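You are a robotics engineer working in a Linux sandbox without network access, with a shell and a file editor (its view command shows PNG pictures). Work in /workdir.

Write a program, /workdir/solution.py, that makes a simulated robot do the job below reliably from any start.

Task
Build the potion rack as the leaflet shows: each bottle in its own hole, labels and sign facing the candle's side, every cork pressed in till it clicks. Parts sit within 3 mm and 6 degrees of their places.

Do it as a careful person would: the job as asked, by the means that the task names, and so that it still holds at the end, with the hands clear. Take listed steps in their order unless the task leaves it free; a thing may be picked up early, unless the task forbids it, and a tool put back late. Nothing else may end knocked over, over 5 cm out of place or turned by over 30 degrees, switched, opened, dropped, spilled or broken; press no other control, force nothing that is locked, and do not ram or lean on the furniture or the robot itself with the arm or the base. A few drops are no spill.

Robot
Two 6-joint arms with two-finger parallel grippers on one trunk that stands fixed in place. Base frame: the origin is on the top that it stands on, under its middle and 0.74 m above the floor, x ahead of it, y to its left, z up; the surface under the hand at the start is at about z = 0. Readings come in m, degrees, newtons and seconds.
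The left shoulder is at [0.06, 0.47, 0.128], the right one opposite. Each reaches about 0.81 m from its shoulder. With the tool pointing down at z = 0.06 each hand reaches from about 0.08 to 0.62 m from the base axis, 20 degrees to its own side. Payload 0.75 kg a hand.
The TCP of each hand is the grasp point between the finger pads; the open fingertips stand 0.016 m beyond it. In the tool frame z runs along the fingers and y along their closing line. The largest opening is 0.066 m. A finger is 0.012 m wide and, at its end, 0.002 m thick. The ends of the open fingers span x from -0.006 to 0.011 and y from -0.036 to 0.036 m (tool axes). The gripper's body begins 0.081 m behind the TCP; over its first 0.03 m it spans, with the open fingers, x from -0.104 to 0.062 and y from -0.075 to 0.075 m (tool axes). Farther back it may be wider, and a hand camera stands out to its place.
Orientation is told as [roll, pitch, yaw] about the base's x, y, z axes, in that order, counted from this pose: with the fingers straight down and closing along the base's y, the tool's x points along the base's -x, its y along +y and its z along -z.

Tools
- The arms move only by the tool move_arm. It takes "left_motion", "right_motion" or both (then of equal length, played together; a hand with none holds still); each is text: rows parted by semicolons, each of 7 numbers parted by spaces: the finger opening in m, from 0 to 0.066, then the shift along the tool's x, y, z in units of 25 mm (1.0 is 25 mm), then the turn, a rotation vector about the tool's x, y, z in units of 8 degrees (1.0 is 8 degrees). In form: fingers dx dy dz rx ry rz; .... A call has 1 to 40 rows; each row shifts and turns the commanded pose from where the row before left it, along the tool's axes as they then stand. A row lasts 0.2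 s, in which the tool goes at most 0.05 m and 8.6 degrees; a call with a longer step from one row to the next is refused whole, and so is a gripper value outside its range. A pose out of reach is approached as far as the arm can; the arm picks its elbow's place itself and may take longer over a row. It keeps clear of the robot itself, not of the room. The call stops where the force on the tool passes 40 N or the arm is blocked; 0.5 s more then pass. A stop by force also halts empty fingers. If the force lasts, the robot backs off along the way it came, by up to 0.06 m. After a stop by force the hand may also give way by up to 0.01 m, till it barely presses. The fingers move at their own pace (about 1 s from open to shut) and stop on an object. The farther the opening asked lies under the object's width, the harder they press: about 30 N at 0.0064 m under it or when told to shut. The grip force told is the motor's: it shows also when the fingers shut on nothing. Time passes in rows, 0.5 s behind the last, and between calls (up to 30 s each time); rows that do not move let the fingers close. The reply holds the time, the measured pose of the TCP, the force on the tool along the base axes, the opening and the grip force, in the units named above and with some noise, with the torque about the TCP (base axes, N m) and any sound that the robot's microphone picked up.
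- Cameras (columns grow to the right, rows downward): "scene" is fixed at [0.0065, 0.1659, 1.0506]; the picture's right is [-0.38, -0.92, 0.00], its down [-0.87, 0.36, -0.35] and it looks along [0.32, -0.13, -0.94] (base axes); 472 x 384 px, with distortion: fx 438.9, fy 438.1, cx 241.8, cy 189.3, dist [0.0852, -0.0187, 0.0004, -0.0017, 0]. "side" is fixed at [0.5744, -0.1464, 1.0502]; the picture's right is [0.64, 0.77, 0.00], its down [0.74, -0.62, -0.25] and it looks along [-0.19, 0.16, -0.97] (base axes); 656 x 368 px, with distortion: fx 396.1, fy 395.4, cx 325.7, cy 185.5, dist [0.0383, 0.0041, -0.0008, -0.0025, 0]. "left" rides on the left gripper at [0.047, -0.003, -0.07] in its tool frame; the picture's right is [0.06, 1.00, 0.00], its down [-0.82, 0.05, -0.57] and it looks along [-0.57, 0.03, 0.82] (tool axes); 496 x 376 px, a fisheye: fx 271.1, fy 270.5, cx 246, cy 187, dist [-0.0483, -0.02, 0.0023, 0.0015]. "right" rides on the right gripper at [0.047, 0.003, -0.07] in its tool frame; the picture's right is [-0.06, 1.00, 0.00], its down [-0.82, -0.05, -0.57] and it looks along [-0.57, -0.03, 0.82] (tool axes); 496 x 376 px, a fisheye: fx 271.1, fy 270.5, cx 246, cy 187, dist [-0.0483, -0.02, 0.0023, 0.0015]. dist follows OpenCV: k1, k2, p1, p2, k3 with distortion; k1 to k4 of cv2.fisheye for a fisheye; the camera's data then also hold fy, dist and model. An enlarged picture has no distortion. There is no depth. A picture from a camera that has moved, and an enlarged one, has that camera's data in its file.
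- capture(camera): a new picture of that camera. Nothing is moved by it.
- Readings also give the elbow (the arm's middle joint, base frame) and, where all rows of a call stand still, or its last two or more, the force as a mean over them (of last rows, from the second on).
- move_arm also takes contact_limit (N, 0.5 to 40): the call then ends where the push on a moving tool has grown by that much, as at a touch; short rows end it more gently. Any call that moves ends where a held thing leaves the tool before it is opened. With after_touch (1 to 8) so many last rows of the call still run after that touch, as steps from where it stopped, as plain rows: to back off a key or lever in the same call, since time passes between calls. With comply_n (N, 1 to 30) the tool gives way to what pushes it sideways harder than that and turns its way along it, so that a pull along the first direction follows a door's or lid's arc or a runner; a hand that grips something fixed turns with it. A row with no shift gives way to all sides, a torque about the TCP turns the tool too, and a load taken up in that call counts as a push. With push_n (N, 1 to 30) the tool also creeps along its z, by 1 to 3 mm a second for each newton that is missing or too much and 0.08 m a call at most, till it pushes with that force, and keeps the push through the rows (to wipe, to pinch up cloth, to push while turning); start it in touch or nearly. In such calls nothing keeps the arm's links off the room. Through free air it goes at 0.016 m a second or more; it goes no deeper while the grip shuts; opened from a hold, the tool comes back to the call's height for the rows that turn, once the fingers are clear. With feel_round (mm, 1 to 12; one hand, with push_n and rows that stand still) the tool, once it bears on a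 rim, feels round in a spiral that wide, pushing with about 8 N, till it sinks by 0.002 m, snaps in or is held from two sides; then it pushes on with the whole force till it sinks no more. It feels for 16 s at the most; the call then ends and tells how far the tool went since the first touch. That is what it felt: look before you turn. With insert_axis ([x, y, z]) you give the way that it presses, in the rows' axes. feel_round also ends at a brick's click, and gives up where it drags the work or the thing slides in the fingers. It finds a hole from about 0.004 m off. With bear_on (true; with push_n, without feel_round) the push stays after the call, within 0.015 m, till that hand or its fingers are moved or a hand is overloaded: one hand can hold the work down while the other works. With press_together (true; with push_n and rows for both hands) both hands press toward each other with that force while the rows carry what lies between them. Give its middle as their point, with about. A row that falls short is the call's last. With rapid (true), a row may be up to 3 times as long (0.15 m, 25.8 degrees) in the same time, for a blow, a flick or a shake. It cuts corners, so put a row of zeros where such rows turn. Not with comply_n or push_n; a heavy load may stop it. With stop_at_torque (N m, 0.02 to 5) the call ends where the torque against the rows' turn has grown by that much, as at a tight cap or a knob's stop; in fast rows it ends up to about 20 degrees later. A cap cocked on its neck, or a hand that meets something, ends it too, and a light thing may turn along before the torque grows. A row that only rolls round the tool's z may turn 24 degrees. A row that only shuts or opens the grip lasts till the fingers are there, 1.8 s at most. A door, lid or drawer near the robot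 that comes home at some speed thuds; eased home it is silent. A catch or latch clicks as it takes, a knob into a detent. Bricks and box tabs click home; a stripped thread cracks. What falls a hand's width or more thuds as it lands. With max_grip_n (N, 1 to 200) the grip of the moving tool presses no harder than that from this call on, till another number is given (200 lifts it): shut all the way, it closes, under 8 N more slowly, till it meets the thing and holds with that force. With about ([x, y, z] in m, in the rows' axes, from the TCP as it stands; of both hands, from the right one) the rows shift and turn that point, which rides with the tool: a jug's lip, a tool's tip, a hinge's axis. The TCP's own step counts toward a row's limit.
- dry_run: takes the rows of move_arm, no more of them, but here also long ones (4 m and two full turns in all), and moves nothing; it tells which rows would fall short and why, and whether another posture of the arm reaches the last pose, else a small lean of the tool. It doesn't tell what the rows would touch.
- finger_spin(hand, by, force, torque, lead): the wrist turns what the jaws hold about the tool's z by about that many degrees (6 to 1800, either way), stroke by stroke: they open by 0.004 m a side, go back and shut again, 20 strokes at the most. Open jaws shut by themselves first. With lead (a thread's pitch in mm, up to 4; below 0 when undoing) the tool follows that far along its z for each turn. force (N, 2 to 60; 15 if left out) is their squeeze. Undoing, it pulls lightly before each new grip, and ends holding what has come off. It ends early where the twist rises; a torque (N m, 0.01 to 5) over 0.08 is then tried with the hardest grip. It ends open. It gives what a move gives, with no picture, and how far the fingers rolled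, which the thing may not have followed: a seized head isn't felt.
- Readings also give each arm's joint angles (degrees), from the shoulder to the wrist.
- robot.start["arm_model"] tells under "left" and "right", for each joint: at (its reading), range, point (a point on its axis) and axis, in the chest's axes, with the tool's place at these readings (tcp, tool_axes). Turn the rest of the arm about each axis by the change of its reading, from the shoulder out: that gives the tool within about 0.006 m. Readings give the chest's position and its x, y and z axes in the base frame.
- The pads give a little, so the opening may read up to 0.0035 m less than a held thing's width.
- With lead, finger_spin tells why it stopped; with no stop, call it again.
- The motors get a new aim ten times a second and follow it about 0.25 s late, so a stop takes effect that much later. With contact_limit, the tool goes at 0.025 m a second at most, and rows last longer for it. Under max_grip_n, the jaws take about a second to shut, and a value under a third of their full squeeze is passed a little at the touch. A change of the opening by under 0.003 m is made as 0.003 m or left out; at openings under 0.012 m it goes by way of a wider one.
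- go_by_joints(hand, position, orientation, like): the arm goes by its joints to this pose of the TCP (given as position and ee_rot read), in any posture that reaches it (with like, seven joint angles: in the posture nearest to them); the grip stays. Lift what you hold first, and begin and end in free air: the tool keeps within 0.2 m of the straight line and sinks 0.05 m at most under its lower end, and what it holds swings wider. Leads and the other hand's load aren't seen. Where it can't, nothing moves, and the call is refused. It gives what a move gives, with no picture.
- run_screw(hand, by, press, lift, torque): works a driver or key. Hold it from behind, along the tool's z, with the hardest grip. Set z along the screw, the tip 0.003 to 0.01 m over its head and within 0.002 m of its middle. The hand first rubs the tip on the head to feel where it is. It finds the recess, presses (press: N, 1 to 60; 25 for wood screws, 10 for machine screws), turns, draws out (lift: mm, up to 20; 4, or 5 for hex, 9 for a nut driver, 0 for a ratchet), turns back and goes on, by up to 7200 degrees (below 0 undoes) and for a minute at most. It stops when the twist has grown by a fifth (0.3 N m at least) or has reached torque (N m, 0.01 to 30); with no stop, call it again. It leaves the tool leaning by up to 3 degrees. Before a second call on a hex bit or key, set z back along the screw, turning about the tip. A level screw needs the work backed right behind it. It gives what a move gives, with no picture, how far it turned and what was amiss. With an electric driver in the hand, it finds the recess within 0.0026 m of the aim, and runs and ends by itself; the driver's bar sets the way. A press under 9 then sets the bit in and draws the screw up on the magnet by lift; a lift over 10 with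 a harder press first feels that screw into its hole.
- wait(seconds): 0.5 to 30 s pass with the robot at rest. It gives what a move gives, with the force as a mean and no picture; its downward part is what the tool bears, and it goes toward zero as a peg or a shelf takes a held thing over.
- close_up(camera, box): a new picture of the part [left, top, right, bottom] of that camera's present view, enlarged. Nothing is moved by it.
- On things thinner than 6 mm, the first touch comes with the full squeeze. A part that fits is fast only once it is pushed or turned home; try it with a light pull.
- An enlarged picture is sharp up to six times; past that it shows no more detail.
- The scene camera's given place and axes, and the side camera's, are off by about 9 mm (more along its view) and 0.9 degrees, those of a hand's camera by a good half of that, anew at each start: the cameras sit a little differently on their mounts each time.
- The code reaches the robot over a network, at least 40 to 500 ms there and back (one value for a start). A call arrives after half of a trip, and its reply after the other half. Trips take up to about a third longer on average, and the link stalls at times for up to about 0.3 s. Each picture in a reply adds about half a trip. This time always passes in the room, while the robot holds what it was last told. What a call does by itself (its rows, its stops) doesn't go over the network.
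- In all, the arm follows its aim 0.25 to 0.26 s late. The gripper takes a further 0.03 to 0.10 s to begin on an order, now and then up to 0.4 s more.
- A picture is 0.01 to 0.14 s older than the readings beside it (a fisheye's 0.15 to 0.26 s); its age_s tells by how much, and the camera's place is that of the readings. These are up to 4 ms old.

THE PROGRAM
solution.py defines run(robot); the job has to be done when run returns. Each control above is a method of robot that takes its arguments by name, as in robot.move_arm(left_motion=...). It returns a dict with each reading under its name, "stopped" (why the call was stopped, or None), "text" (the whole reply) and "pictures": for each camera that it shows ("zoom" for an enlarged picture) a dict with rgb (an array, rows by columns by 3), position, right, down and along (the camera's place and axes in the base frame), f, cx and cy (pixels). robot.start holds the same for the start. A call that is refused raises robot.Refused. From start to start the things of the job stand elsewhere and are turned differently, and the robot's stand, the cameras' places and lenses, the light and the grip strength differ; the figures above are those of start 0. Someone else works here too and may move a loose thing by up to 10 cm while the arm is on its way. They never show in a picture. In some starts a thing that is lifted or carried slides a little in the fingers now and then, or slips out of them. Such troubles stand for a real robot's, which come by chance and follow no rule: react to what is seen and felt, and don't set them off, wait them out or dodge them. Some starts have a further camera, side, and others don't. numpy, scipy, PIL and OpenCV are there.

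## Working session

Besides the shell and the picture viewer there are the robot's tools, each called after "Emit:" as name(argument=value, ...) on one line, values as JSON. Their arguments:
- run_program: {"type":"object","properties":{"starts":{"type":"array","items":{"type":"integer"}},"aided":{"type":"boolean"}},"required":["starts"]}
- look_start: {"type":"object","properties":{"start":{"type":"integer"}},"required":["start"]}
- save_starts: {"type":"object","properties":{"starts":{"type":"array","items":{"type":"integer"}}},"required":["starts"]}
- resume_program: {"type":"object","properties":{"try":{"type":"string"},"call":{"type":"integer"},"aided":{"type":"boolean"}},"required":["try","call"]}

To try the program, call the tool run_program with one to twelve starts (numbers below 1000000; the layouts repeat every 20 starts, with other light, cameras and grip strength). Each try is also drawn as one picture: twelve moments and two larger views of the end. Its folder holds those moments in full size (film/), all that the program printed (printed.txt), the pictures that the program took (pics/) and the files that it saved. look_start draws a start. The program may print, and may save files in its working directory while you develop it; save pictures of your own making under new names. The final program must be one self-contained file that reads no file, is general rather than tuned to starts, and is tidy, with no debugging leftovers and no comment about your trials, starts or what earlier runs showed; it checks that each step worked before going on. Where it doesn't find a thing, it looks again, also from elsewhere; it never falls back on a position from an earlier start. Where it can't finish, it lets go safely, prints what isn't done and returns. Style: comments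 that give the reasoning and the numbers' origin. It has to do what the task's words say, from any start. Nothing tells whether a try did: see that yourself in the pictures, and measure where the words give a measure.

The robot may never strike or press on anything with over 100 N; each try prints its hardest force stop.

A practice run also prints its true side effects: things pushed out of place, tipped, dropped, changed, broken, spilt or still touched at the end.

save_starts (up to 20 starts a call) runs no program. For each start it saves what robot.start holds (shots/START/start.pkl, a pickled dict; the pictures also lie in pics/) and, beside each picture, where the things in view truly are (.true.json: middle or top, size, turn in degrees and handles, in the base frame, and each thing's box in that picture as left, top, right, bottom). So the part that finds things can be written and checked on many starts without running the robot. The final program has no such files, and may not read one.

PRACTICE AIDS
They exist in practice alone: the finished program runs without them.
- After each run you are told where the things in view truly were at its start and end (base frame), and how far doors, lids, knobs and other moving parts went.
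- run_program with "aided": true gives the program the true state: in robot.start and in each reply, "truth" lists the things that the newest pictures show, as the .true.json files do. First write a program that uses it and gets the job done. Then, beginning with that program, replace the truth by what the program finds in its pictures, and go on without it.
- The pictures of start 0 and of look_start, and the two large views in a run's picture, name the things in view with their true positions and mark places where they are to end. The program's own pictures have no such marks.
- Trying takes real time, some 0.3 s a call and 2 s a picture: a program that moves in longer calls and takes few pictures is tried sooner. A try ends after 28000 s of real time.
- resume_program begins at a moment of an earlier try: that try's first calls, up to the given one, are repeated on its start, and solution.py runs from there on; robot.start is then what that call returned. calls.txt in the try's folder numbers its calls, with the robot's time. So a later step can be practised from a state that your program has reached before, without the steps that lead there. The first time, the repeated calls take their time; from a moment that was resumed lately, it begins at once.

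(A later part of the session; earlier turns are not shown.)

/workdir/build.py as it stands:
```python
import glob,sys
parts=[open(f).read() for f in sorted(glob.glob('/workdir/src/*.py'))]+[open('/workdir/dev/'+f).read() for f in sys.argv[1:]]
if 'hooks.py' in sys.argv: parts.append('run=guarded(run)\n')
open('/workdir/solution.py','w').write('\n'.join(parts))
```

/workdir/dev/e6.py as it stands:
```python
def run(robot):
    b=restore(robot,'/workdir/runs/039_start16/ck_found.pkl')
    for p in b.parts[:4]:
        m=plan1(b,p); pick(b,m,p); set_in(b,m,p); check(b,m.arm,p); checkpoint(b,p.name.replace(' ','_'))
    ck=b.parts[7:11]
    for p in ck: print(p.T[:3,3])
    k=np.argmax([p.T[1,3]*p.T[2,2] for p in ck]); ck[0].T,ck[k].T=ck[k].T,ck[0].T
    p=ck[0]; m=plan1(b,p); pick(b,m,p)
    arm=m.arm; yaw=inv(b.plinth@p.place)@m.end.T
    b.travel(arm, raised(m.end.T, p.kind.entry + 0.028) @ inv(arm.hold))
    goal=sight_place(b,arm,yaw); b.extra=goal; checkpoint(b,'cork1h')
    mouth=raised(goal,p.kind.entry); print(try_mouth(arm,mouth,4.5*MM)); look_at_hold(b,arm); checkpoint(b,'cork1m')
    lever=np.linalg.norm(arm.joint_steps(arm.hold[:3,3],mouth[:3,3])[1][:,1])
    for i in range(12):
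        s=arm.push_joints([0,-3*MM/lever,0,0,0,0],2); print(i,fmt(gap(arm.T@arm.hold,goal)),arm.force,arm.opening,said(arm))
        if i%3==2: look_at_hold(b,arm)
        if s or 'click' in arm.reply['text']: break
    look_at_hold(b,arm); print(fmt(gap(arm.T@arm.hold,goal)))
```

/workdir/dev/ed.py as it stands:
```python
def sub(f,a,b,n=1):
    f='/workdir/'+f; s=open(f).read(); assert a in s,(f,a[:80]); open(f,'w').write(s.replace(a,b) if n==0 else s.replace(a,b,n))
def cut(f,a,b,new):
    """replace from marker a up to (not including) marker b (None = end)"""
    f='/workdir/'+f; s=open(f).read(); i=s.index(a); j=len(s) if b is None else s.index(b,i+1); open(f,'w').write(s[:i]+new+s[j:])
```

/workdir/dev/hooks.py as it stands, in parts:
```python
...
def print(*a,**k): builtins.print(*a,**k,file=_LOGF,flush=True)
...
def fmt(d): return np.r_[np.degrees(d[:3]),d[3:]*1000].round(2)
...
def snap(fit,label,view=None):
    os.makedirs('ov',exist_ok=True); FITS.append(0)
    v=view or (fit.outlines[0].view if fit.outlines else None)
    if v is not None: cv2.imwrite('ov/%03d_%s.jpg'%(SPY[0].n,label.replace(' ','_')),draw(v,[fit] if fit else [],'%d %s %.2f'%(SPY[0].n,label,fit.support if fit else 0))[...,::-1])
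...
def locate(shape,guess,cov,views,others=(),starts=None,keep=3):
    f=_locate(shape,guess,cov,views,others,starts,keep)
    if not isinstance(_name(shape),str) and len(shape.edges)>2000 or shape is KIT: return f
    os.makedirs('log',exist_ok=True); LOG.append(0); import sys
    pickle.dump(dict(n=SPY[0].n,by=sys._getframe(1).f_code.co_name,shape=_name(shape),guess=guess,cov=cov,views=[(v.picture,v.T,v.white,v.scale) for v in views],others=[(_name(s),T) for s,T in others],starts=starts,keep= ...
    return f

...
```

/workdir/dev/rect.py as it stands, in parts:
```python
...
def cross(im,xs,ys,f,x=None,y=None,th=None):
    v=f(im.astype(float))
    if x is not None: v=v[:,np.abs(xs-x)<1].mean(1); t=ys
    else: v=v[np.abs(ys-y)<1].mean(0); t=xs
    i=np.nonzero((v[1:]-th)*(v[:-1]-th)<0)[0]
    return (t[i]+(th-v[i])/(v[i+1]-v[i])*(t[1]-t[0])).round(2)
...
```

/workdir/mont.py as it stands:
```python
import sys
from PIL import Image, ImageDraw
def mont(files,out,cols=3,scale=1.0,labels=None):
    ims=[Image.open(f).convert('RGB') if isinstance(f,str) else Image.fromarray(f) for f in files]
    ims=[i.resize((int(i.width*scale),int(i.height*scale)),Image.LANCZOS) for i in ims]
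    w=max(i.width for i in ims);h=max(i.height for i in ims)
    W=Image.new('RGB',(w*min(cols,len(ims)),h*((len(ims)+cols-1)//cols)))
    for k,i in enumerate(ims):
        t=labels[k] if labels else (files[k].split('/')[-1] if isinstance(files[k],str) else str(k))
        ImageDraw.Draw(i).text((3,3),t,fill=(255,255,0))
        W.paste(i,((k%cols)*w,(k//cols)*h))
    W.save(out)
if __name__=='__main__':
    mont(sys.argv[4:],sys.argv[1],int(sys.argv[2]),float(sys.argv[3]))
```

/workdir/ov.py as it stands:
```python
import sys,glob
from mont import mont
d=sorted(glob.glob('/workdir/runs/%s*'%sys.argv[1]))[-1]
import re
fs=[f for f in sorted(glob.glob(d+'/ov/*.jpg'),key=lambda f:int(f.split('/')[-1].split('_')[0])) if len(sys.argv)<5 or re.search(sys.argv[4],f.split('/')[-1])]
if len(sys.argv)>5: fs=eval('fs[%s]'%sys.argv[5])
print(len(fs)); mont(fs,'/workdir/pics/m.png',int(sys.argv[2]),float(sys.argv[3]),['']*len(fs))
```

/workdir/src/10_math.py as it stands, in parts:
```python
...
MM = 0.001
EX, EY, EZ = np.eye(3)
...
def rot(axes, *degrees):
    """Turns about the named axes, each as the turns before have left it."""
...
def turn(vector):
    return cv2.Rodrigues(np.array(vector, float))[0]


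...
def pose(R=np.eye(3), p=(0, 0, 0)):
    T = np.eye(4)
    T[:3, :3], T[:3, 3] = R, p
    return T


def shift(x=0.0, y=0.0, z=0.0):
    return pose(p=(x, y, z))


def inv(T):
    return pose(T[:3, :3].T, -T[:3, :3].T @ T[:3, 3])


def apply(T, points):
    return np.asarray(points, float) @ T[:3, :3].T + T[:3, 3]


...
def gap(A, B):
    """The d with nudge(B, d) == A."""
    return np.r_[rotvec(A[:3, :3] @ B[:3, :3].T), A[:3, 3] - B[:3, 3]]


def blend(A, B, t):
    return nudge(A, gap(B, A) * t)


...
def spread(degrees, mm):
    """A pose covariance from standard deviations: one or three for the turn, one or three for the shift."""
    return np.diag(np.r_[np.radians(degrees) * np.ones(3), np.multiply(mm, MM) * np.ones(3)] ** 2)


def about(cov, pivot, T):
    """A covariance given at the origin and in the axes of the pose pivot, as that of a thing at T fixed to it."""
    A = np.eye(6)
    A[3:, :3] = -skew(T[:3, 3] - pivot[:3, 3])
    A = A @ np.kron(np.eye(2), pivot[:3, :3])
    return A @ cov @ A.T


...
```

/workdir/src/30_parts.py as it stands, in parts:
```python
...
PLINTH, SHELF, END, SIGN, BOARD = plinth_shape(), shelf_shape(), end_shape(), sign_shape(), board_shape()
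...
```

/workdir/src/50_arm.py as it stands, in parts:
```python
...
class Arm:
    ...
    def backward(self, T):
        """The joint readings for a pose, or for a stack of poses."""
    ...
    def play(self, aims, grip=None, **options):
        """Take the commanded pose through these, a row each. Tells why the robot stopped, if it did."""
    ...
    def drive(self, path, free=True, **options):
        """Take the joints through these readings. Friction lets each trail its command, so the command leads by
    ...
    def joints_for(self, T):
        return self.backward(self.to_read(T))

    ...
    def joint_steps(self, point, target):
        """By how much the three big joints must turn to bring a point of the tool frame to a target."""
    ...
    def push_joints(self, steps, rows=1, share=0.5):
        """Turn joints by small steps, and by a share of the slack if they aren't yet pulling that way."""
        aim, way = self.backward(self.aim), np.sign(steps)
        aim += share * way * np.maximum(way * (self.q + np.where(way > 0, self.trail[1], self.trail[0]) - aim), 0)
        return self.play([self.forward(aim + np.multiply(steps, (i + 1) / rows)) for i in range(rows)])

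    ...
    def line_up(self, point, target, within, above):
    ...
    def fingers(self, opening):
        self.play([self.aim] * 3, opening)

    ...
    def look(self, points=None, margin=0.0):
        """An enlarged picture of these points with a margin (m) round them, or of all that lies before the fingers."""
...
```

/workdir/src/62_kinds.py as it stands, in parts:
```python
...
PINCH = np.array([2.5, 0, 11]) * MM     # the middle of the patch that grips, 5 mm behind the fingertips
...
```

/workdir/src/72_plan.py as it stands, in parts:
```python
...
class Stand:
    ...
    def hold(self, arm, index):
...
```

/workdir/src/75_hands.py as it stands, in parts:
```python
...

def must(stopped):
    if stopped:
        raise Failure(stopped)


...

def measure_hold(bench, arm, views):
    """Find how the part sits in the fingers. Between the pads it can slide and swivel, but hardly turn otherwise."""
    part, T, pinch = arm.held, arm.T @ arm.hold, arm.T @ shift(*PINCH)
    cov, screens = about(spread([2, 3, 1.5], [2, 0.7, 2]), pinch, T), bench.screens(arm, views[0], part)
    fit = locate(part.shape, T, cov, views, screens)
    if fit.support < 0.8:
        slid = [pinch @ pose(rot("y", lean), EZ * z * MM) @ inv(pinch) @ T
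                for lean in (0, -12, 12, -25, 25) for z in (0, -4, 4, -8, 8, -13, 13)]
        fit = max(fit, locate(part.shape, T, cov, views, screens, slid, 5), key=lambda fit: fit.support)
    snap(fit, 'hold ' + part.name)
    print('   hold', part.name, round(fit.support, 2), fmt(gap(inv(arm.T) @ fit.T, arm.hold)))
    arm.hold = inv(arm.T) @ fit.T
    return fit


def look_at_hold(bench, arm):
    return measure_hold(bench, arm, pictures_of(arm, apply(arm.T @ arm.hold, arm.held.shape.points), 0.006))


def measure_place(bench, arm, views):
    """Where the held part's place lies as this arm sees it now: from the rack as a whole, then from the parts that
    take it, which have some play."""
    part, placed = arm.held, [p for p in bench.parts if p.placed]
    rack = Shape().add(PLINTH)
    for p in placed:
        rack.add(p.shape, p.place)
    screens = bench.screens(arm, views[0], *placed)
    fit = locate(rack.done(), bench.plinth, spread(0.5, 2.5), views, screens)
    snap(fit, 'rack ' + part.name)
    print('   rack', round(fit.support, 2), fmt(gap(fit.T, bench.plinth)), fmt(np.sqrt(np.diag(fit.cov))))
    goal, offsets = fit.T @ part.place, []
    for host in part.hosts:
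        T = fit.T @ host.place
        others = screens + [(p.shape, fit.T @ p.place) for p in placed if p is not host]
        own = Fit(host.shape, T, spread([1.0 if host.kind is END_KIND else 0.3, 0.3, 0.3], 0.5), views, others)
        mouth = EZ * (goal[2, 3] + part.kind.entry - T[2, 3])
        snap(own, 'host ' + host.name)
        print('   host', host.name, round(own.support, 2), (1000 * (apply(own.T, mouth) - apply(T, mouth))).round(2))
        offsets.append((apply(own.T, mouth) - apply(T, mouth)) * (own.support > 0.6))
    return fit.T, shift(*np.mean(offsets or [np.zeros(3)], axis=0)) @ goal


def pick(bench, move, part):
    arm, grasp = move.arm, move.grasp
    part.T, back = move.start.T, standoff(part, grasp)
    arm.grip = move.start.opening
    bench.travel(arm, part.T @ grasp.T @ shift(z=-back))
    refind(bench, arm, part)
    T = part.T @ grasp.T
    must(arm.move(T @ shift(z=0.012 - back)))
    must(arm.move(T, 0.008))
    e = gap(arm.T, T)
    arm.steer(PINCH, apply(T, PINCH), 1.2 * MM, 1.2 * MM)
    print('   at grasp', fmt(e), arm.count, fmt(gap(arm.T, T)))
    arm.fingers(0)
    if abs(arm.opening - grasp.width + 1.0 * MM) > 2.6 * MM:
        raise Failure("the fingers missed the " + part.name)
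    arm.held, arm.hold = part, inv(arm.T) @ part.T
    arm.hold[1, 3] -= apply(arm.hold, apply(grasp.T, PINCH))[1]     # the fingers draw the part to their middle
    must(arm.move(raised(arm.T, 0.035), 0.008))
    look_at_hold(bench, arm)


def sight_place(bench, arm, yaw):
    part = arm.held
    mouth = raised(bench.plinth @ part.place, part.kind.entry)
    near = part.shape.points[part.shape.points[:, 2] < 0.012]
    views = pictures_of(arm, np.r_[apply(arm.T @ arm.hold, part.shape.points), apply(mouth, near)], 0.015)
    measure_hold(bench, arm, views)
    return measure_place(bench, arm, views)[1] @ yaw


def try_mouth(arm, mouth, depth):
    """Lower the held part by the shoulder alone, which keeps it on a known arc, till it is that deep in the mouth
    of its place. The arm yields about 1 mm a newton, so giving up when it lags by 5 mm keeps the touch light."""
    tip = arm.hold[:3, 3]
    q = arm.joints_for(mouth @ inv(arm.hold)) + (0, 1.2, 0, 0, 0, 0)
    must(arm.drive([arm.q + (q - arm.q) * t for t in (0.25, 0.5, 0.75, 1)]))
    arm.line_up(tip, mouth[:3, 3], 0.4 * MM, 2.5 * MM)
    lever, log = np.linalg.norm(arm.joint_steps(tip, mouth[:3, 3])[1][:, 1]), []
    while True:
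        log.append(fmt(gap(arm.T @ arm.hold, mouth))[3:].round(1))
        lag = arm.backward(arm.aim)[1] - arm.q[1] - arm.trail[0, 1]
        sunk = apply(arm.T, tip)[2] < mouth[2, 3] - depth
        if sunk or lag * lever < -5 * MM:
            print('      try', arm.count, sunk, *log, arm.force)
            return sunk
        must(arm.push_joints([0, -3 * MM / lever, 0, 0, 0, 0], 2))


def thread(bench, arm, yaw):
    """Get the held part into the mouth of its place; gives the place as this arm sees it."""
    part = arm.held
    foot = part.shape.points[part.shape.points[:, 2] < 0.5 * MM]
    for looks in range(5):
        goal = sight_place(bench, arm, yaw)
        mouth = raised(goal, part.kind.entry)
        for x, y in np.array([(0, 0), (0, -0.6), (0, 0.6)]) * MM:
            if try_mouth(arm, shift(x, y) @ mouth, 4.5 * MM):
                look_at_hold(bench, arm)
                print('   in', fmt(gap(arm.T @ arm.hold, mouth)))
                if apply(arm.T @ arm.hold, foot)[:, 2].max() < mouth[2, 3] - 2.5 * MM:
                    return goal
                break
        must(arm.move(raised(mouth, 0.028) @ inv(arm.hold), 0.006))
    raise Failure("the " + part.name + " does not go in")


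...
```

View /workdir/pics/m.png

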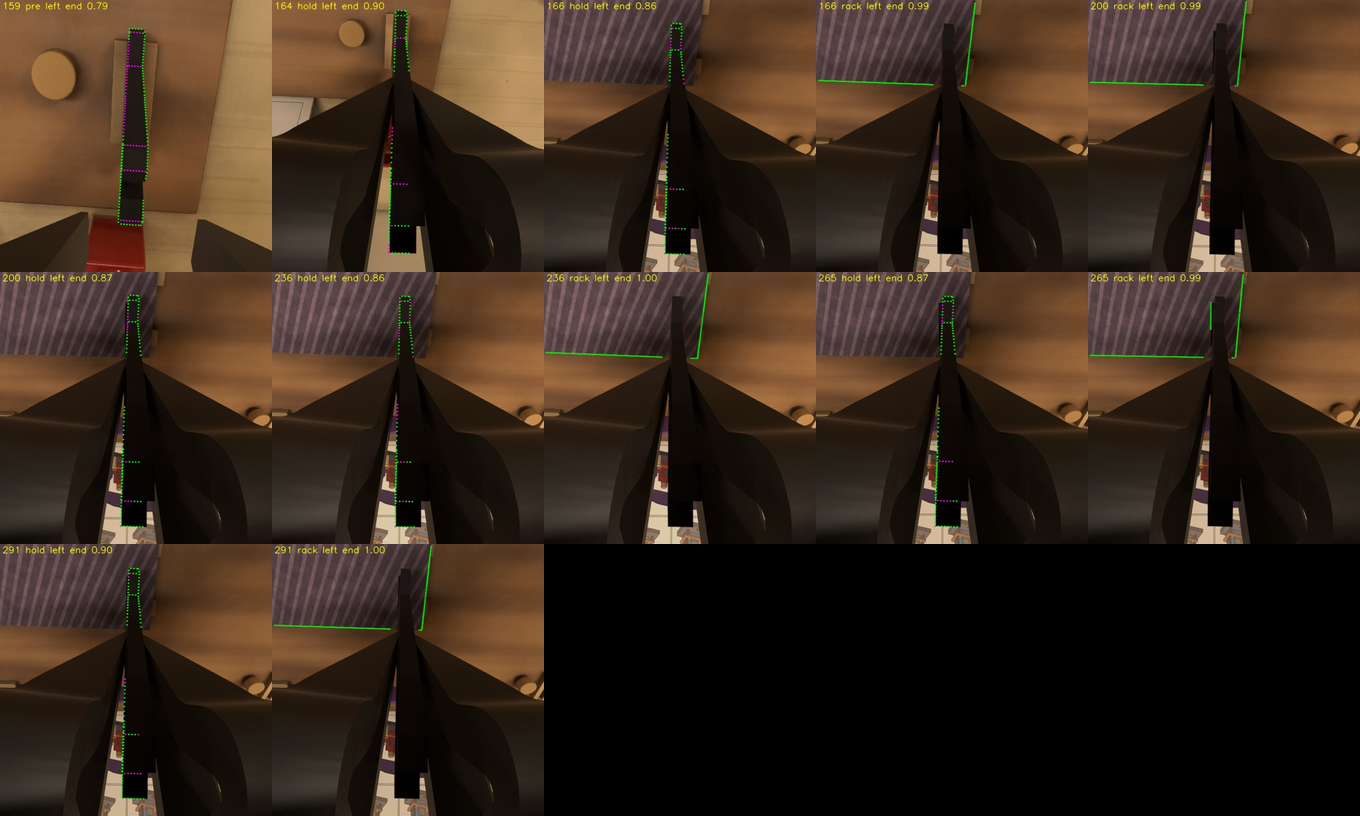

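```bash
cd /workdir/dev && python3 - <<'E'
from ed import *
cut('src/75_hands.py','def measure_hold','def look_at_hold','''def squared(hold, grasp):
    """A part's pose in the tool frame, once the flat pads have drawn it to their middle and turned it to face them."""
    G = hold @ grasp.T @ shift(*PINCH)
    return pose(turn(np.cross(G[:3, 1], EY)) @ G[:3, :3], G[:3, 3] * (1, 0, 1)) @ inv(G) @ hold


def measure_hold(bench, arm, views):
    """Find how the part sits in the fingers. Between the pads it can slide and swivel, but hardly turn otherwise."""
    part, T, pinch = arm.held, arm.T @ squared(arm.hold, arm.grasp), arm.T @ shift(*PINCH)
    cov, screens = about(spread([0.25, 3, 0.2], [2, 0.3, 2]), pinch, T), bench.screens(arm, views[0], part)
    fit = locate(part.shape, T, cov, views, screens)
    if fit.support < 0.8:
        slid = [pinch @ pose(rot("y", lean), EZ * z * MM) @ inv(pinch) @ T
                for lean in (0, -12, 12, -25, 25) for z in (0, -4, 4, -8, 8, -13, 13)]
        fit = max(fit, locate(part.shape, T, cov, views, screens, slid, 5), key=lambda fit: fit.score)
    snap(fit, 'hold ' + part.name)
    print('   hold', part.name, round(fit.support, 2), round(fit.score, 2), fmt(gap(inv(arm.T) @ fit.T, inv(arm.T) @ T)), arm.opening)
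    arm.hold = inv(arm.T) @ fit.T
    return fit


''')
sub('src/75_hands.py','''    arm.held, arm.hold = part, inv(arm.T) @ part.T
    arm.hold[1, 3] -= apply(arm.hold, apply(grasp.T, PINCH))[1]     # the fingers draw the part to their middle
''','''    arm.held, arm.grasp, arm.hold = part, grasp, squared(inv(arm.T) @ part.T, grasp)
''')
sub('src/75_hands.py','''    return measure_place(bench, arm, views)[1] @ yaw''','''    return measure_place(bench, arm, views + [arm.look(apply(bench.plinth, PLINTH.points), 0.01)])[1] @ yaw''')
sub('src/75_hands.py','bench.plinth, spread(0.5, 2.5), views, screens)','bench.plinth, spread(0.35, 1.5), views, screens)')
cut('src/75_hands.py','def try_mouth','def thread','''def try_mouth(arm, mouth, depth):
    """Lower the held part by the shoulder alone, which keeps it on a known arc, till it is that deep in the mouth
    of its place. The arm yields about 1 mm a newton, so giving up when it lags by 5 mm keeps the touch light. A part
    that is caught a little way in is wriggled, since pulling it out would lift what it is caught in."""
    tip = arm.hold[:3, 3]
    q = arm.joints_for(mouth @ inv(arm.hold)) + (0, 1.2, 0, 0, 0, 0)
    must(arm.drive([arm.q + (q - arm.q) * t for t in (0.25, 0.5, 0.75, 1)]))
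    arm.line_up(tip, mouth[:3, 3], 0.4 * MM, 2.5 * MM)
    lever, log, wriggles = np.linalg.norm(arm.joint_steps(tip, mouth[:3, 3])[1][:, 1]), [], list(WRIGGLES)
    while True:
        log.append(fmt(gap(arm.T @ arm.hold, mouth))[3:].round(1))
        lag = arm.q[1] + arm.trail[0, 1] - arm.backward(arm.aim)[1]
        sunk = mouth[2, 3] - apply(arm.T, tip)[2]
        if sunk > depth or (lag * lever > 5 * MM and (sunk < 0.9 * MM or not wriggles)):
            print('      try', arm.count, sunk > depth, *log, arm.force)
            return sunk > depth
        if lag * lever > 5 * MM:
            pivot, aim = shift(*apply(arm.aim, tip)), arm.aim
            aside = pivot @ wriggles.pop(0) @ inv(pivot) @ aim
            log.append('w')
            must(arm.play([aside, aside, blend(aim, aside, -1), blend(aim, aside, -1), aim]))
        else:
            must(arm.push_joints([0, -3 * MM / lever, 0, 0, 0, 0], 2))


''')
sub('src/75_hands.py','''def must(''','''WRIGGLES = [pose(rot("z", 2)), shift(y=2 * MM), shift(x=2 * MM), pose(rot("x", 2)), pose(rot("z", 4))]


def must(''')
E
cd .. && python3 build.py hooks.py e6.py
```

```text
(no output)
```

Emit:
resume_program(try="039_start16", call=134)

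```text
start 16: the program ran to its end; ended at 534 s after 109 calls; force stops 0; side effects: none; picture: runs/043_start16/film.png
truly, at the start (base frame, m): rack end middle [0.46, 0.275, 0.069], turned -90.0 degrees; rack end middle [0.46, -0.305, 0.069], turned -90.0 degrees; holed shelf middle [0.237, -0.015, 0.018], turned -90.0 degrees; potion bottle middle [0.283, 0.253, 0.041], turned 16.0 degrees; potion bottle middle [0.418, -0.256, 0.041], turned -20.0 degrees; potion bottle middle [0.541, 0.271, 0.033], turned 88.0 degrees; potion bottle middle [0.246, -0.391, 0.033], turned -10.0 degrees; potions sign middle [0.47, -0.015, 0.027], turned -90.0 degrees; resin candle middle [0.285, -0.205, 0.038], turned 3.0 degrees; cork stopper middle [0.351, 0.354, 0.01], turned -100.0 degrees; cork stopper middle [0.197, -0.332, 0.018], turned -117.0 degrees; cork stopper middle [0.452, 0.241, 0.018], turned 100.0 degrees; cork stopper middle [0.497, -0.382, 0.01], turned 94.0 degrees; potion rack plinth middle [0.335, -0.015, 0.015], turned -90.0 degrees; potion project board middle [0.355, -0.015, 0.008], turned -90.0 degrees; potion leaflet middle [0.616, -0.015, 0.133], turned -90.0 degrees
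truly, at the end (base frame, m): rack end middle [0.46, 0.275, 0.069], turned -90.0 degrees; rack end middle [0.347, -0.111, 0.074], turned -90.0 degrees; holed shelf middle [0.237, -0.015, 0.018], turned -90.0 degrees; potion bottle middle [0.283, 0.253, 0.041], turned 16.0 degrees; potion bottle middle [0.418, -0.256, 0.041], turned -20.0 degrees; potion bottle middle [0.541, 0.271, 0.033], turned 88.0 degrees; potion bottle middle [0.246, -0.391, 0.033], turned -10.0 degrees; potions sign middle [0.47, -0.015, 0.027], turned -90.0 degrees; resin candle middle [0.285, -0.205, 0.038], turned 3.0 degrees; cork stopper middle [0.351, 0.354, 0.01], turned -100.0 degrees; cork stopper middle [0.197, -0.332, 0.018], turned -117.0 degrees; cork stopper middle [0.452, 0.241, 0.018], turned 100.0 degrees; cork stopper middle [0.497, -0.382, 0.01], turned 94.0 degrees; potion rack plinth middle [0.335, -0.014, 0.015], turned -90.0 degrees; potion project board middle [0.355, -0.015, 0.008], turned -90.0 degrees; purple t-shirt middle [0.333, 0.479, 0.032], its own corners (two of the hem, then the upper outer ends) [[0.254, 0.475, 0.001], [0.326, 0.483, 0.001], [0.382, 0.381, 0.001], [0.278, 0.556, 0.001]], the middle of its top edge [0.417, 0.457, 0.005], 20% lying open
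CRASH PicklingError("Can't pickle <class '<run_path>.Grasp'>: import of module '<run_path>' failed") [('run', 1785), ('run', 1793), ('checkpoint', 1731)]
```

```bash
cd /workdir && sed '/CHECKPOINT green/,$d' runs/043_start16/log.txt | grep "try\|CHECK \|plan\|rack" | cut -c1-200 | head -20;  sed -n '/CHECKPOINT green/,$p' runs/043_start16/log.txt | cut -c1-260; python3 ov.py 043 5 .55 'cork' -10:
```

```text
right end plan 0.0 ('right', array([0., 0., 0.]), 0.022, 0.022) 0.01
   rack 0.99 [-0.16 -0.11  0.04 -0.18 -0.22  0.03] [0.11 0.26 0.06 0.08 0.08 0.21]
      try 20 False [0.5 0.9 3.6] [0.7 0.8 3.6] [1.  0.8 3.6] [-5.6 -4.3 11. ]
      try 1 False [1.  0.7 3.5] [0.5 0.4 3.4] [0.4 0.6 3.3] [0.5 0.6 3.3] [0.4 0.8 3.3] [-2.2 -2.  11.6]
      try 18 False [0.2 0.9 2.2] [-5.9 -1.1 14. ]
   rack 0.99 [-0.25 -0.17  0.04  0.34  0.62  0.12] [0.11 0.26 0.05 0.07 0.1  0.2 ]
      try 8 True [0.5 0.2 1. ] [ 0.9 -0.5  0.3] [ 0.3 -1.1 -2.1] [-0.1 -1.  -4. ] [-1.6 -1.4 -9.3] [-1.5 -0.9  0.8]
   CHECK right end 0.99 0.7 [-0.05 -0.2   0.04 -0.44  0.24  0.25] [0.1  0.22 0.23 0.24 0.17 0.62]
    try: f(robot)
    m=plan1(b,p); pick(b,m,p); set_in(b,m,p); check(b,m.arm,p); checkpoint(b,p.name.replace(' ','_'))
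0Traceback (most recent call last):
  File "/workdir/ov.py", line 7, in <module>
    print(len(fs)); mont(fs,'/workdir/pics/m.png',int(sys.argv[2]),float(sys.argv[3]),['']*len(fs))
                    ~~~~^^^^^^^^^^^^^^^^^^^^^^^^^^^^^^^^^^^^^^^^^^^^^^^^^^^^^^^^^^^^^^^^^^^^^^^^^^^
  File "/workdir/mont.py", line 6, in mont
    w=max(i.width for i in ims);h=max(i.height for i in ims)
ValueError: max() iterable argument is empty
```

```bash
cd /workdir && ls -la . src dev && wc -l src/*.py dev/*.py && cat build.py
```

```text
.:
total 192
drwxr-xr-x  8 agent agent  4096 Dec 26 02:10 .
drwxr-xr-x 22 root  root   4096 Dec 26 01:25 ..
-rw-r--r--  1 agent agent   261 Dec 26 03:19 build.py
drwxr-xr-x  2 agent agent  4096 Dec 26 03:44 dev
-rw-r--r--  1 agent agent   761 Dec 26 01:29 mont.py
-rw-r--r--  1 agent agent   411 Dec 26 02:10 ov.py
drwxr-xr-x  2 agent agent  4096 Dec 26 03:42 pics
drwxr-xr-x 58 agent agent  4096 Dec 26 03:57 runs
drwxr-xr-x 22 agent agent  4096 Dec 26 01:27 shots
-rw-r--r--  1 agent agent   408 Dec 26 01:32 show.py
-rw-r--r--  1 agent agent 92674 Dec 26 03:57 solution.py
drwxr-xr-x  2 agent agent  4096 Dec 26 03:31 src
drwxr-xr-x  3 agent agent  4096 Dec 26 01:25 start0
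-rw-r--r--  1 agent agent   844 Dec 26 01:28 summ.py
-rw-r--r--  1 agent agent 41622 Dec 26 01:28 summ.txt
-rw-r--r--  1 agent agent   655 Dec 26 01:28 summ2.py

dev:
total 7640
drwxr-xr-x 2 agent agent    4096 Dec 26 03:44 .
drwxr-xr-x 8 agent agent    4096 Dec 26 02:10 ..
-rw-r--r-- 1 agent agent 7640662 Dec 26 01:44 a1.pkl
-rw-r--r-- 1 agent agent     924 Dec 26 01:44 a1.py
-rw-r--r-- 1 agent agent     724 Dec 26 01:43 a2.py
-rw-r--r-- 1 agent agent    2150 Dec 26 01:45 a3.py
-rw-r--r-- 1 agent agent     349 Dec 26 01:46 a4.py
-rw-r--r-- 1 agent agent     942 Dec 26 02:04 c1.py
-rw-r--r-- 1 agent agent    1240 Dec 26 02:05 c2.py
-rw-r--r-- 1 agent agent    2867 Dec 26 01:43 col.py
-rw-r--r-- 1 agent agent    1536 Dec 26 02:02 e1.py
-rw-r--r-- 1 agent agent    1411 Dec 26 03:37 e10.py
-rw-r--r-- 1 agent agent     249 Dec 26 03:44 e11.py
-rw-r--r-- 1 agent agent    2172 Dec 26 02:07 e2.py
-rw-r--r-- 1 agent agent    1398 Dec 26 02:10 e3.py
-rw-r--r-- 1 agent agent     934 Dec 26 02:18 e4.py
-rw-r--r-- 1 agent agent     547 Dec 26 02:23 e5.py
-rw-r--r-- 1 agent agent    1075 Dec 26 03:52 e6.py
-rw-r--r-- 1 agent agent    1103 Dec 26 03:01 e7.py
-rw-r--r-- 1 agent agent     163 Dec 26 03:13 e8.py
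-rw-r--r-- 1 agent agent    1659 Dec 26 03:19 e9.py
-rw-r--r-- 1 agent agent     376 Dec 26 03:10 ed.py
-rw-r--r-- 1 agent agent    2862 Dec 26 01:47 f1.py
-rw-r--r-- 1 agent agent    1056 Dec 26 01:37 g1.py
-rw-r--r-- 1 agent agent    1592 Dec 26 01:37 g2.py
-rw-r--r-- 1 agent agent    6385 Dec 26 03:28 hooks.py
-rw-r--r-- 1 agent agent    1664 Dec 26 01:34 kin.py
-rw-r--r-- 1 agent agent    2278 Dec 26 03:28 lib.py
-rw-r--r-- 1 agent agent     967 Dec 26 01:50 m1.py
-rw-r--r-- 1 agent agent     713 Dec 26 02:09 m2.py
-rw-r--r-- 1 agent agent    1459 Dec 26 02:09 meas.py
-rw-r--r-- 1 agent agent    2479 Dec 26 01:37 rect.py
-rw-r--r-- 1 agent agent     176 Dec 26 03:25 s1.py
-rw-r--r-- 1 agent agent    1541 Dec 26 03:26 s2.py
-rw-r--r-- 1 agent agent     412 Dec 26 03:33 s3.py
-rw-r--r-- 1 agent agent     972 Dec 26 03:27 s4.py
-rw-r--r-- 1 agent agent    1684 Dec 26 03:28 s5.py
-rw-r--r-- 1 agent agent    1102 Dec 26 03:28 s6.py
-rw-r--r-- 1 agent agent     750 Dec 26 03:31 s7.py
-rw-r--r-- 1 agent agent    1260 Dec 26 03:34 s8.py
-rw-r--r-- 1 agent agent    1037 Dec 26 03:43 s9.py
-rw-r--r-- 1 agent agent     586 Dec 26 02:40 t1.py
-rw-r--r-- 1 agent agent     814 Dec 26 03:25 w1.py
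-rw-r--r-- 1 agent agent    3088 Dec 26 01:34 x_base.py

src:
total 120
drwxr-xr-x 2 agent agent  4096 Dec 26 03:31 .
drwxr-xr-x 8 agent agent  4096 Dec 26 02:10 ..
-rw-r--r-- 1 agent agent  2964 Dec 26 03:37 10_math.py
-rw-r--r-- 1 agent agent  5312 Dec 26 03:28 20_shapes.py
-rw-r--r-- 1 agent agent  4215 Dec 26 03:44 30_parts.py
-rw-r--r-- 1 agent agent 13226 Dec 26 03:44 40_vision.py
-rw-r--r-- 1 agent agent 13502 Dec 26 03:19 50_arm.py
-rw-r--r-- 1 agent agent  2958 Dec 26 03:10 55_calibrate.py
-rw-r--r-- 1 agent agent  6120 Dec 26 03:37 60_room.py
-rw-r--r-- 1 agent agent  4561 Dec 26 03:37 62_kinds.py
-rw-r--r-- 1 agent agent  3850 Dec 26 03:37 70_bench.py
-rw-r--r-- 1 agent agent  5013 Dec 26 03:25 71_start.py
-rw-r--r-- 1 agent agent  3528 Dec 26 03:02 72_plan.py
-rw-r--r-- 1 agent agent 12427 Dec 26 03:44 73_search.py
-rw-r--r-- 1 agent agent  7506 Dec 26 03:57 75_hands.py
   110 src/10_math.py
   112 src/20_shapes.py
    94 src/30_parts.py
   235 src/40_vision.py
   243 src/50_arm.py
    61 src/55_calibrate.py
   126 src/60_room.py
    80 src/62_kinds.py
    80 src/70_bench.py
    91 src/71_start.py
    72 src/72_plan.py
   218 src/73_search.py
   154 src/75_hands.py
    18 dev/a1.py
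    13 dev/a2.py
    32 dev/a3.py
     6 dev/a4.py
    15 dev/c1.py
    19 dev/c2.py
    38 dev/col.py
    30 dev/e1.py
    25 dev/e10.py
     5 dev/e11.py
    35 dev/e2.py
    16 dev/e3.py
    12 dev/e4.py
     7 dev/e5.py
    18 dev/e6.py
    22 dev/e7.py
     3 dev/e8.py
    24 dev/e9.py
     5 dev/ed.py
    47 dev/f1.py
    19 dev/g1.py
    27 dev/g2.py
    99 dev/hooks.py
    35 dev/kin.py
    43 dev/lib.py
    14 dev/m1.py
    10 dev/m2.py
    18 dev/meas.py
    43 dev/rect.py
     3 dev/s1.py
    28 dev/s2.py
     8 dev/s3.py
    15 dev/s4.py
    28 dev/s5.py
    18 dev/s6.py
    11 dev/s7.py
    17 dev/s8.py
    17 dev/s9.py
     8 dev/t1.py
    15 dev/w1.py
    54 dev/x_base.py
  2596 total
import glob,sys
parts=[open(f).read() for f in sorted(glob.glob('/workdir/src/*.py'))]+[open('/workdir/dev/'+f).read() for f in sys.argv[1:]]
if 'hooks.py' in sys.argv: parts.append('run=guarded(run)\n')
open('/workdir/solution.py','w').write('\n'.join(parts))
```

```bash
cd /workdir && cat src/10_math.py src/20_shapes.py src/30_parts.py
```

```text
import collections
import copy
import functools
import itertools
import math

import cv2
import numpy as np
from scipy.spatial import ConvexHull
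from scipy.spatial.transform import Rotation

MM = 0.001
EX, EY, EZ = np.eye(3)
DOWN = np.diag([-1.0, 1.0, -1.0])       # the tool's axes at roll = pitch = yaw = 0


# ------------------------------------------------------------------ poses (4 x 4 matrices)

def rot(axes, *degrees):
    """Turns about the named axes, each as the turns before have left it."""
    R = np.eye(3)
    for axis, angle in zip(axes, degrees):
        c, s = math.cos(math.radians(angle)), math.sin(math.radians(angle))
        R = R @ (((1, 0, 0), (0, c, -s), (0, s, c)) if axis == "x" else
                 ((c, 0, s), (0, 1, 0), (-s, 0, c)) if axis == "y" else ((c, -s, 0), (s, c, 0), (0, 0, 1)))
    return R


def turn(vector):
    return cv2.Rodrigues(np.array(vector, float))[0]


def rotvec(R):
    return Rotation.from_matrix(R).as_rotvec()


def unit(v):
    return v / np.maximum(np.linalg.norm(v, axis=-1, keepdims=True), 1e-12)


def pose(R=np.eye(3), p=(0, 0, 0)):
    T = np.eye(4)
    T[:3, :3], T[:3, 3] = R, p
    return T


def shift(x=0.0, y=0.0, z=0.0):
    return pose(p=(x, y, z))


def inv(T):
    return pose(T[:3, :3].T, -T[:3, :3].T @ T[:3, 3])


def apply(T, points):
    return np.asarray(points, float) @ T[:3, :3].T + T[:3, 3]


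def nudge(T, d):
    """T turned by d[:3] about its own origin and shifted by d[3:], both in the outer frame's axes."""
    return pose(turn(d[:3]) @ T[:3, :3], T[:3, 3] + d[3:])


def gap(A, B):
    """The d with nudge(B, d) == A."""
    return np.r_[rotvec(A[:3, :3] @ B[:3, :3].T), A[:3, 3] - B[:3, 3]]


def blend(A, B, t):
    return nudge(A, gap(B, A) * t)


def skew(v):
    return np.array([[0, -v[2], v[1]], [v[2], 0, -v[0]], [-v[1], v[0], 0]])


def spread(degrees, mm):
    """A pose covariance from standard deviations: one or three for the turn, one or three for the shift."""
    return np.diag(np.r_[np.radians(degrees) * np.ones(3), np.multiply(mm, MM) * np.ones(3)] ** 2)


def about(cov, pivot, T):
    """A covariance given at the origin and in the axes of the pose pivot, as that of a thing at T fixed to it."""
    A = np.eye(6)
    A[3:, :3] = -skew(T[:3, 3] - pivot[:3, 3])
    A = A @ np.kron(np.eye(2), pivot[:3, :3])
    return A @ cov @ A.T


def tilt_of(T):
    """Degrees between a pose's z and the vertical."""
    return np.degrees(np.arccos(np.clip(T[2, 2], -1, 1)))


def raised(T, height):
    return shift(z=height) @ T


def degrees_between(A, B):
    return np.degrees(np.linalg.norm(gap(A, B)[:3]))


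def distance_between(A, B):
    return np.linalg.norm(A[:3, 3] - B[:3, 3])


def line(A, B, step, degrees):
    """Poses from just after A up to B, no farther apart than that."""
    count = max(1, math.ceil(max(distance_between(A, B) / step, degrees_between(A, B) / degrees)))
    return [blend(A, B, (i + 1) / count) for i in range(count)]

# ------------------------------------------------------------------ shapes

TONES = (None, "red", "green", "blue", "purple", "orange", "slate", "black")


class Shape:
    """A part as the cameras see it: its edges, each with the normals of its two faces, and convex solids that
    hide what lies behind them. It is built in mm and kept in m."""

    def __init__(self, tone=None):
        self.tone = tone                # the colour expected just inside the edges that are added next
        self.rows, self.solids, self.corners = [], [], []

    def edge(self, a, b, n1, n2, smooth=False):
        """Long edges are kept in pieces, so that those outside a picture can be left out."""
        stops = np.linspace(a, b, 2 + int(np.linalg.norm(np.subtract(b, a)) / 47)) * MM
        self.rows += [np.r_[p, q, n1, n2, smooth, TONES.index(self.tone)] for p, q in zip(stops, stops[1:])]

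    def add(self, other, T=np.eye(4)):
        """Take in a finished shape at a pose."""
        E, R = other.edges, T[:3, :3].T
        self.rows += list(np.c_[apply(T, E[:, :3]), apply(T, E[:, 3:6]), E[:, 6:9] @ R, E[:, 9:12] @ R, E[:, 12:]])
        self.solids += [planes @ inv(T) for planes in other.solids]
        self.corners += [apply(T, points) for points in other.corners]
        return self

    def solid(self, points):
        points = np.array(points, float) * MM
        self.solids.append(np.unique(ConvexHull(points).equations.round(6), axis=0))
        self.corners.append(points)
        return self

    def pebble(self, points):
        """A convex solid with rounded edges, so that only its silhouette shows."""
        hull = ConvexHull(points)
        for corners, neighbours, plane in zip(hull.simplices, hull.neighbors, hull.equations):
            for k, other in enumerate(hull.equations[neighbours]):
                if tuple(other.round(6)) > tuple(plane.round(6)):
                    self.edge(*hull.points[np.delete(corners, k)], plane[:3], other[:3], smooth=True)
        return self.solid(points)

    def loft(self, low, high, smooth=False, rims=(True, True)):
        """The wall between two outlines that run anticlockwise seen from the high side (clockwise for a hole)."""
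        low, high = np.array(low, float), np.array(high, float)
        low2, high2 = np.roll(low, -1, 0), np.roll(high, -1, 0)
        normals = unit(np.cross(low2 - low + high2 - high, high - low + high2 - low2))
        axis = unit(np.cross(low, low2).sum(0) + np.cross(high, high2).sum(0))
        axis *= np.sign(axis @ (high - low).mean(0))
        for i, n in enumerate(normals):
            self.edge(low[i], high[i], normals[i - 1], n, smooth)
            if rims[0]:
                self.edge(low[i], low2[i], n, -axis)
            if rims[1]:
                self.edge(high[i], high2[i], n, axis)
        return self

    def plate(self, outline, z0, z1, axes=np.eye(3), solid=True, **options):
        """An outline drawn out from z0 to z1; the rows of axes are the directions of its x, y and z."""
        low, high = (np.c_[outline, np.full(len(outline), z)] @ axes for z in (z0, z1))
        if solid:
            self.solid(np.r_[low, high])
        return self.loft(low, high, **options)

    def face(self, outline, z):
        """The outline of an upward face, whatever lies beyond it."""
        for a, b in zip(outline, np.roll(outline, -1, 0)):
            outward = unit(np.array([b[1] - a[1], a[0] - b[0], 0]))
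            self.edge(np.r_[a, z], np.r_[b, z], EZ, unit(0.05 * outward - EZ))
        return self

    def lathe(self, r0, z0, r1, z1, **options):
        low, high = np.c_[circle(r0), np.full(32, z0)], np.c_[circle(r1), np.full(32, z1)]
        return self.solid(np.r_[low[::2], high[::2]]).loft(low, high, smooth=True, **options)

    def done(self):
        self.edges = np.array(self.rows).reshape(-1, 14)
        self.points = np.concatenate(self.corners)
        self.middle = (self.points.min(0) + self.points.max(0)) / 2
        self.radius = np.linalg.norm(self.points - self.middle, axis=1).max()
        return self

    def hides(self, eye, points, margin):
        """Which of the points lie behind a solid grown by margin; eye and points are in the shape's frame."""
        hidden = np.zeros(len(points), bool)
        for planes in self.solids:
            outside = planes[:, :3] @ eye + planes[:, 3] - margin
            rate = (points - eye) @ planes[:, :3].T
            at = -outside / np.where(np.abs(rate) < 1e-12, 1e-12, rate)
            enter = np.where(rate < 0, at, 0).max(1)
            hidden |= enter < np.where(rate >= 0, at, 1).min(1).clip(max=1)
        return hidden

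    def distance(self, points):
        """How far each point lies outside the shape (a little less than that off its corners)."""
        return np.min([(points @ planes[:, :3].T + planes[:, 3]).max(1) for planes in self.solids], axis=0)


def circle(r, x=0.0, y=0.0):
    a = np.arange(32) * np.pi / 16
    return np.c_[x + r * np.cos(a), y + r * np.sin(a)]


def rect(half_x, half_y, x=0.0, y=0.0):
    return np.array([(-1, -1), (1, -1), (1, 1), (-1, 1)]) * (half_x, half_y) + (x, y)


def mirrored(half):
    """An anticlockwise outline from its right half, given from the bottom up."""
    half = np.array(half, float)
    return np.r_[half, half[::-1] * (-1, 1)]


# ------------------------------------------------------------------ the kit (mm, measured in enlarged pictures)
# Every part's frame is that of its place in the finished rack: z up, x away from the candle's side, the origin in
# the middle of the underside. The plinth's and the board's origins lie in their top faces.

def block(half_x, half_y, z0, z1, x=0.0, y=0.0):
    return np.concatenate([np.c_[rect(half_x, half_y, x, y), [z] * 4] for z in (z0, z1)])


def plinth_shape():
    s = Shape("slate").solid(block(42, 118, -13, 0))
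    for outline in (rect(42, 118), rect(18.2, 3.2, 12, 97)[::-1], rect(18.2, 3.2, 12, -97)[::-1],
                    circle(8.3, -29, -62)[::-1]):
        s.face(outline, 0)
    return s.done()


def shelf_shape():
    s = Shape("orange").plate(rect(27, 108), 0, 4, solid=False)
    holes = [(3.4, -97)] + [(15.5, y) for y in (-69, -23, 23, 69)] + [(3.4, 97)]
    for half, y in holes:
        s.plate(rect(15.5, half, 0, y)[::-1], 0, 4, solid=False)
    sides = [-108] + [y + k * half for half, y in holes for k in (-1, 1)] + [108]
    for a, b in zip(sides[::2], sides[1::2]):
        s.solid(block(16, (b - a) / 2, 0, 4, 0, (a + b) / 2))
    for x in (-21.25, 21.25):
        s.solid(block(5.75, 108, 0, 4, x))
    return s.done()


def upright_plate(tone, half, pieces, thickness, axes):
    """A flat part on edge, from the right half of its outline and the stretches of that which span convex pieces."""
    s, half = Shape(tone), np.array(half, float)
    s.plate(mirrored(half), -thickness / 2, thickness / 2, axes, solid=False)
    for piece in pieces:
        outline = mirrored(half[piece])
        s.solid(np.concatenate([np.c_[outline, [k * thickness / 2] * len(outline)] @ axes for k in (-1, 1)]))
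    return s.done()


def end_shape():
    half = [(16.3, 0), (18, 1.7), (18, 9), (27, 9), (27, 27), (15.3, 27), (10.4, 117), (6.4, 123), (2.4, 118),
            (2.4, 107)]
    return upright_plate("black", half, ([0, 1, 2], [3, 4], [5, 6, 7]), 6, np.array([EX, EZ, -EY]))


def sign_shape():
    half = [(91.7, 0), (93.5, 2.5), (93.5, 6), (100.5, 6), (100.5, 2.5), (102.3, 0), (108, 0), (108, 24), (41, 38)]
    return upright_plate("purple", half, ([0, 2], [2, 6, 7, 8]), 4, np.array([EY, EZ, EX]))


def bottle_shape():
    body = np.r_[block(14.9, 13.7, 1.2, 52.4), block(13.7, 14.9, 1.2, 52.4), block(13.7, 13.7, 0, 53.6)]
    s = Shape().pebble(body).lathe(11.3, 53.6, 8.8, 57, rims=(False, False)).lathe(8.8, 57, 8.8, 63.4, rims=(False, False))
    return s.lathe(10, 63.4, 10, 66).face(circle(6.1)[::-1], 66).done()


def cork_shape():
    return Shape().lathe(6.2, 0.4, 6.2, 8.1, rims=(True, False)).lathe(9.45, 8.1, 9.45, 18.6).done()


def candle_shape():
    s = Shape().lathe(8, 0.2, 8, 43.3)
    return s.lathe(0.8, 43.3, 3.3, 49.3, rims=(False, False)).lathe(3.3, 49.3, 0.4, 60, rims=(False, False)).done()


def board_shape():
    return Shape().solid(block(165, 330, -8, 0)).face(rect(165, 330), 0).done()


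# A finger's sections as (z, x from, x to, y from, y to) in the tool frame, y counted from half the opening.
FINGER = ((-81, -22, 22, 3, 24), (-48, -29, 29, 5, 24), (-20, -15.25, 14.8, 3.6, 18), (16, -2.2, 7.8, 0, 1.7))


def finger_sections(opening):
    return [[np.c_[rect((x1 - x0) / 2, (y1 - y0) / 2, (x0 + x1) / 2, side * ((y0 + y1) / 2 + opening / MM / 2)), [z] * 4]
             for z, x0, x1, y0, y1 in FINGER] for side in (1, -1)]


def fingers_shape(opening):
    s = Shape("black")
    for base, root, middle, tip in finger_sections(opening):
        s.solid(np.r_[base, root, middle]).solid(np.r_[middle, tip]).loft(middle, tip, rims=(False, True))
    return s.done()


PLINTH, SHELF, END, SIGN, BOARD = plinth_shape(), shelf_shape(), end_shape(), sign_shape(), board_shape()
BOTTLE, CORK, CANDLE = bottle_shape(), cork_shape(), candle_shape()
COLOURS = ("green", "purple", "red", "blue")
BOARD_TOP, PLINTH_TOP = 8 * MM, 21 * MM
BOARD_RGB = np.array([150.0, 100.0, 60.0])
# Where the kit is laid out on its board, from the middle of the plinth's top.
BOARD_AT, SHELF_AT, SIGN_AT = shift(0.02, 0, -0.013), shift(-0.098, 0, -0.005), shift(0.135, 0, -0.013)
END_AT = {side: shift(0.125, 0.29 * side, -0.013) for side in (1, -1)}
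```

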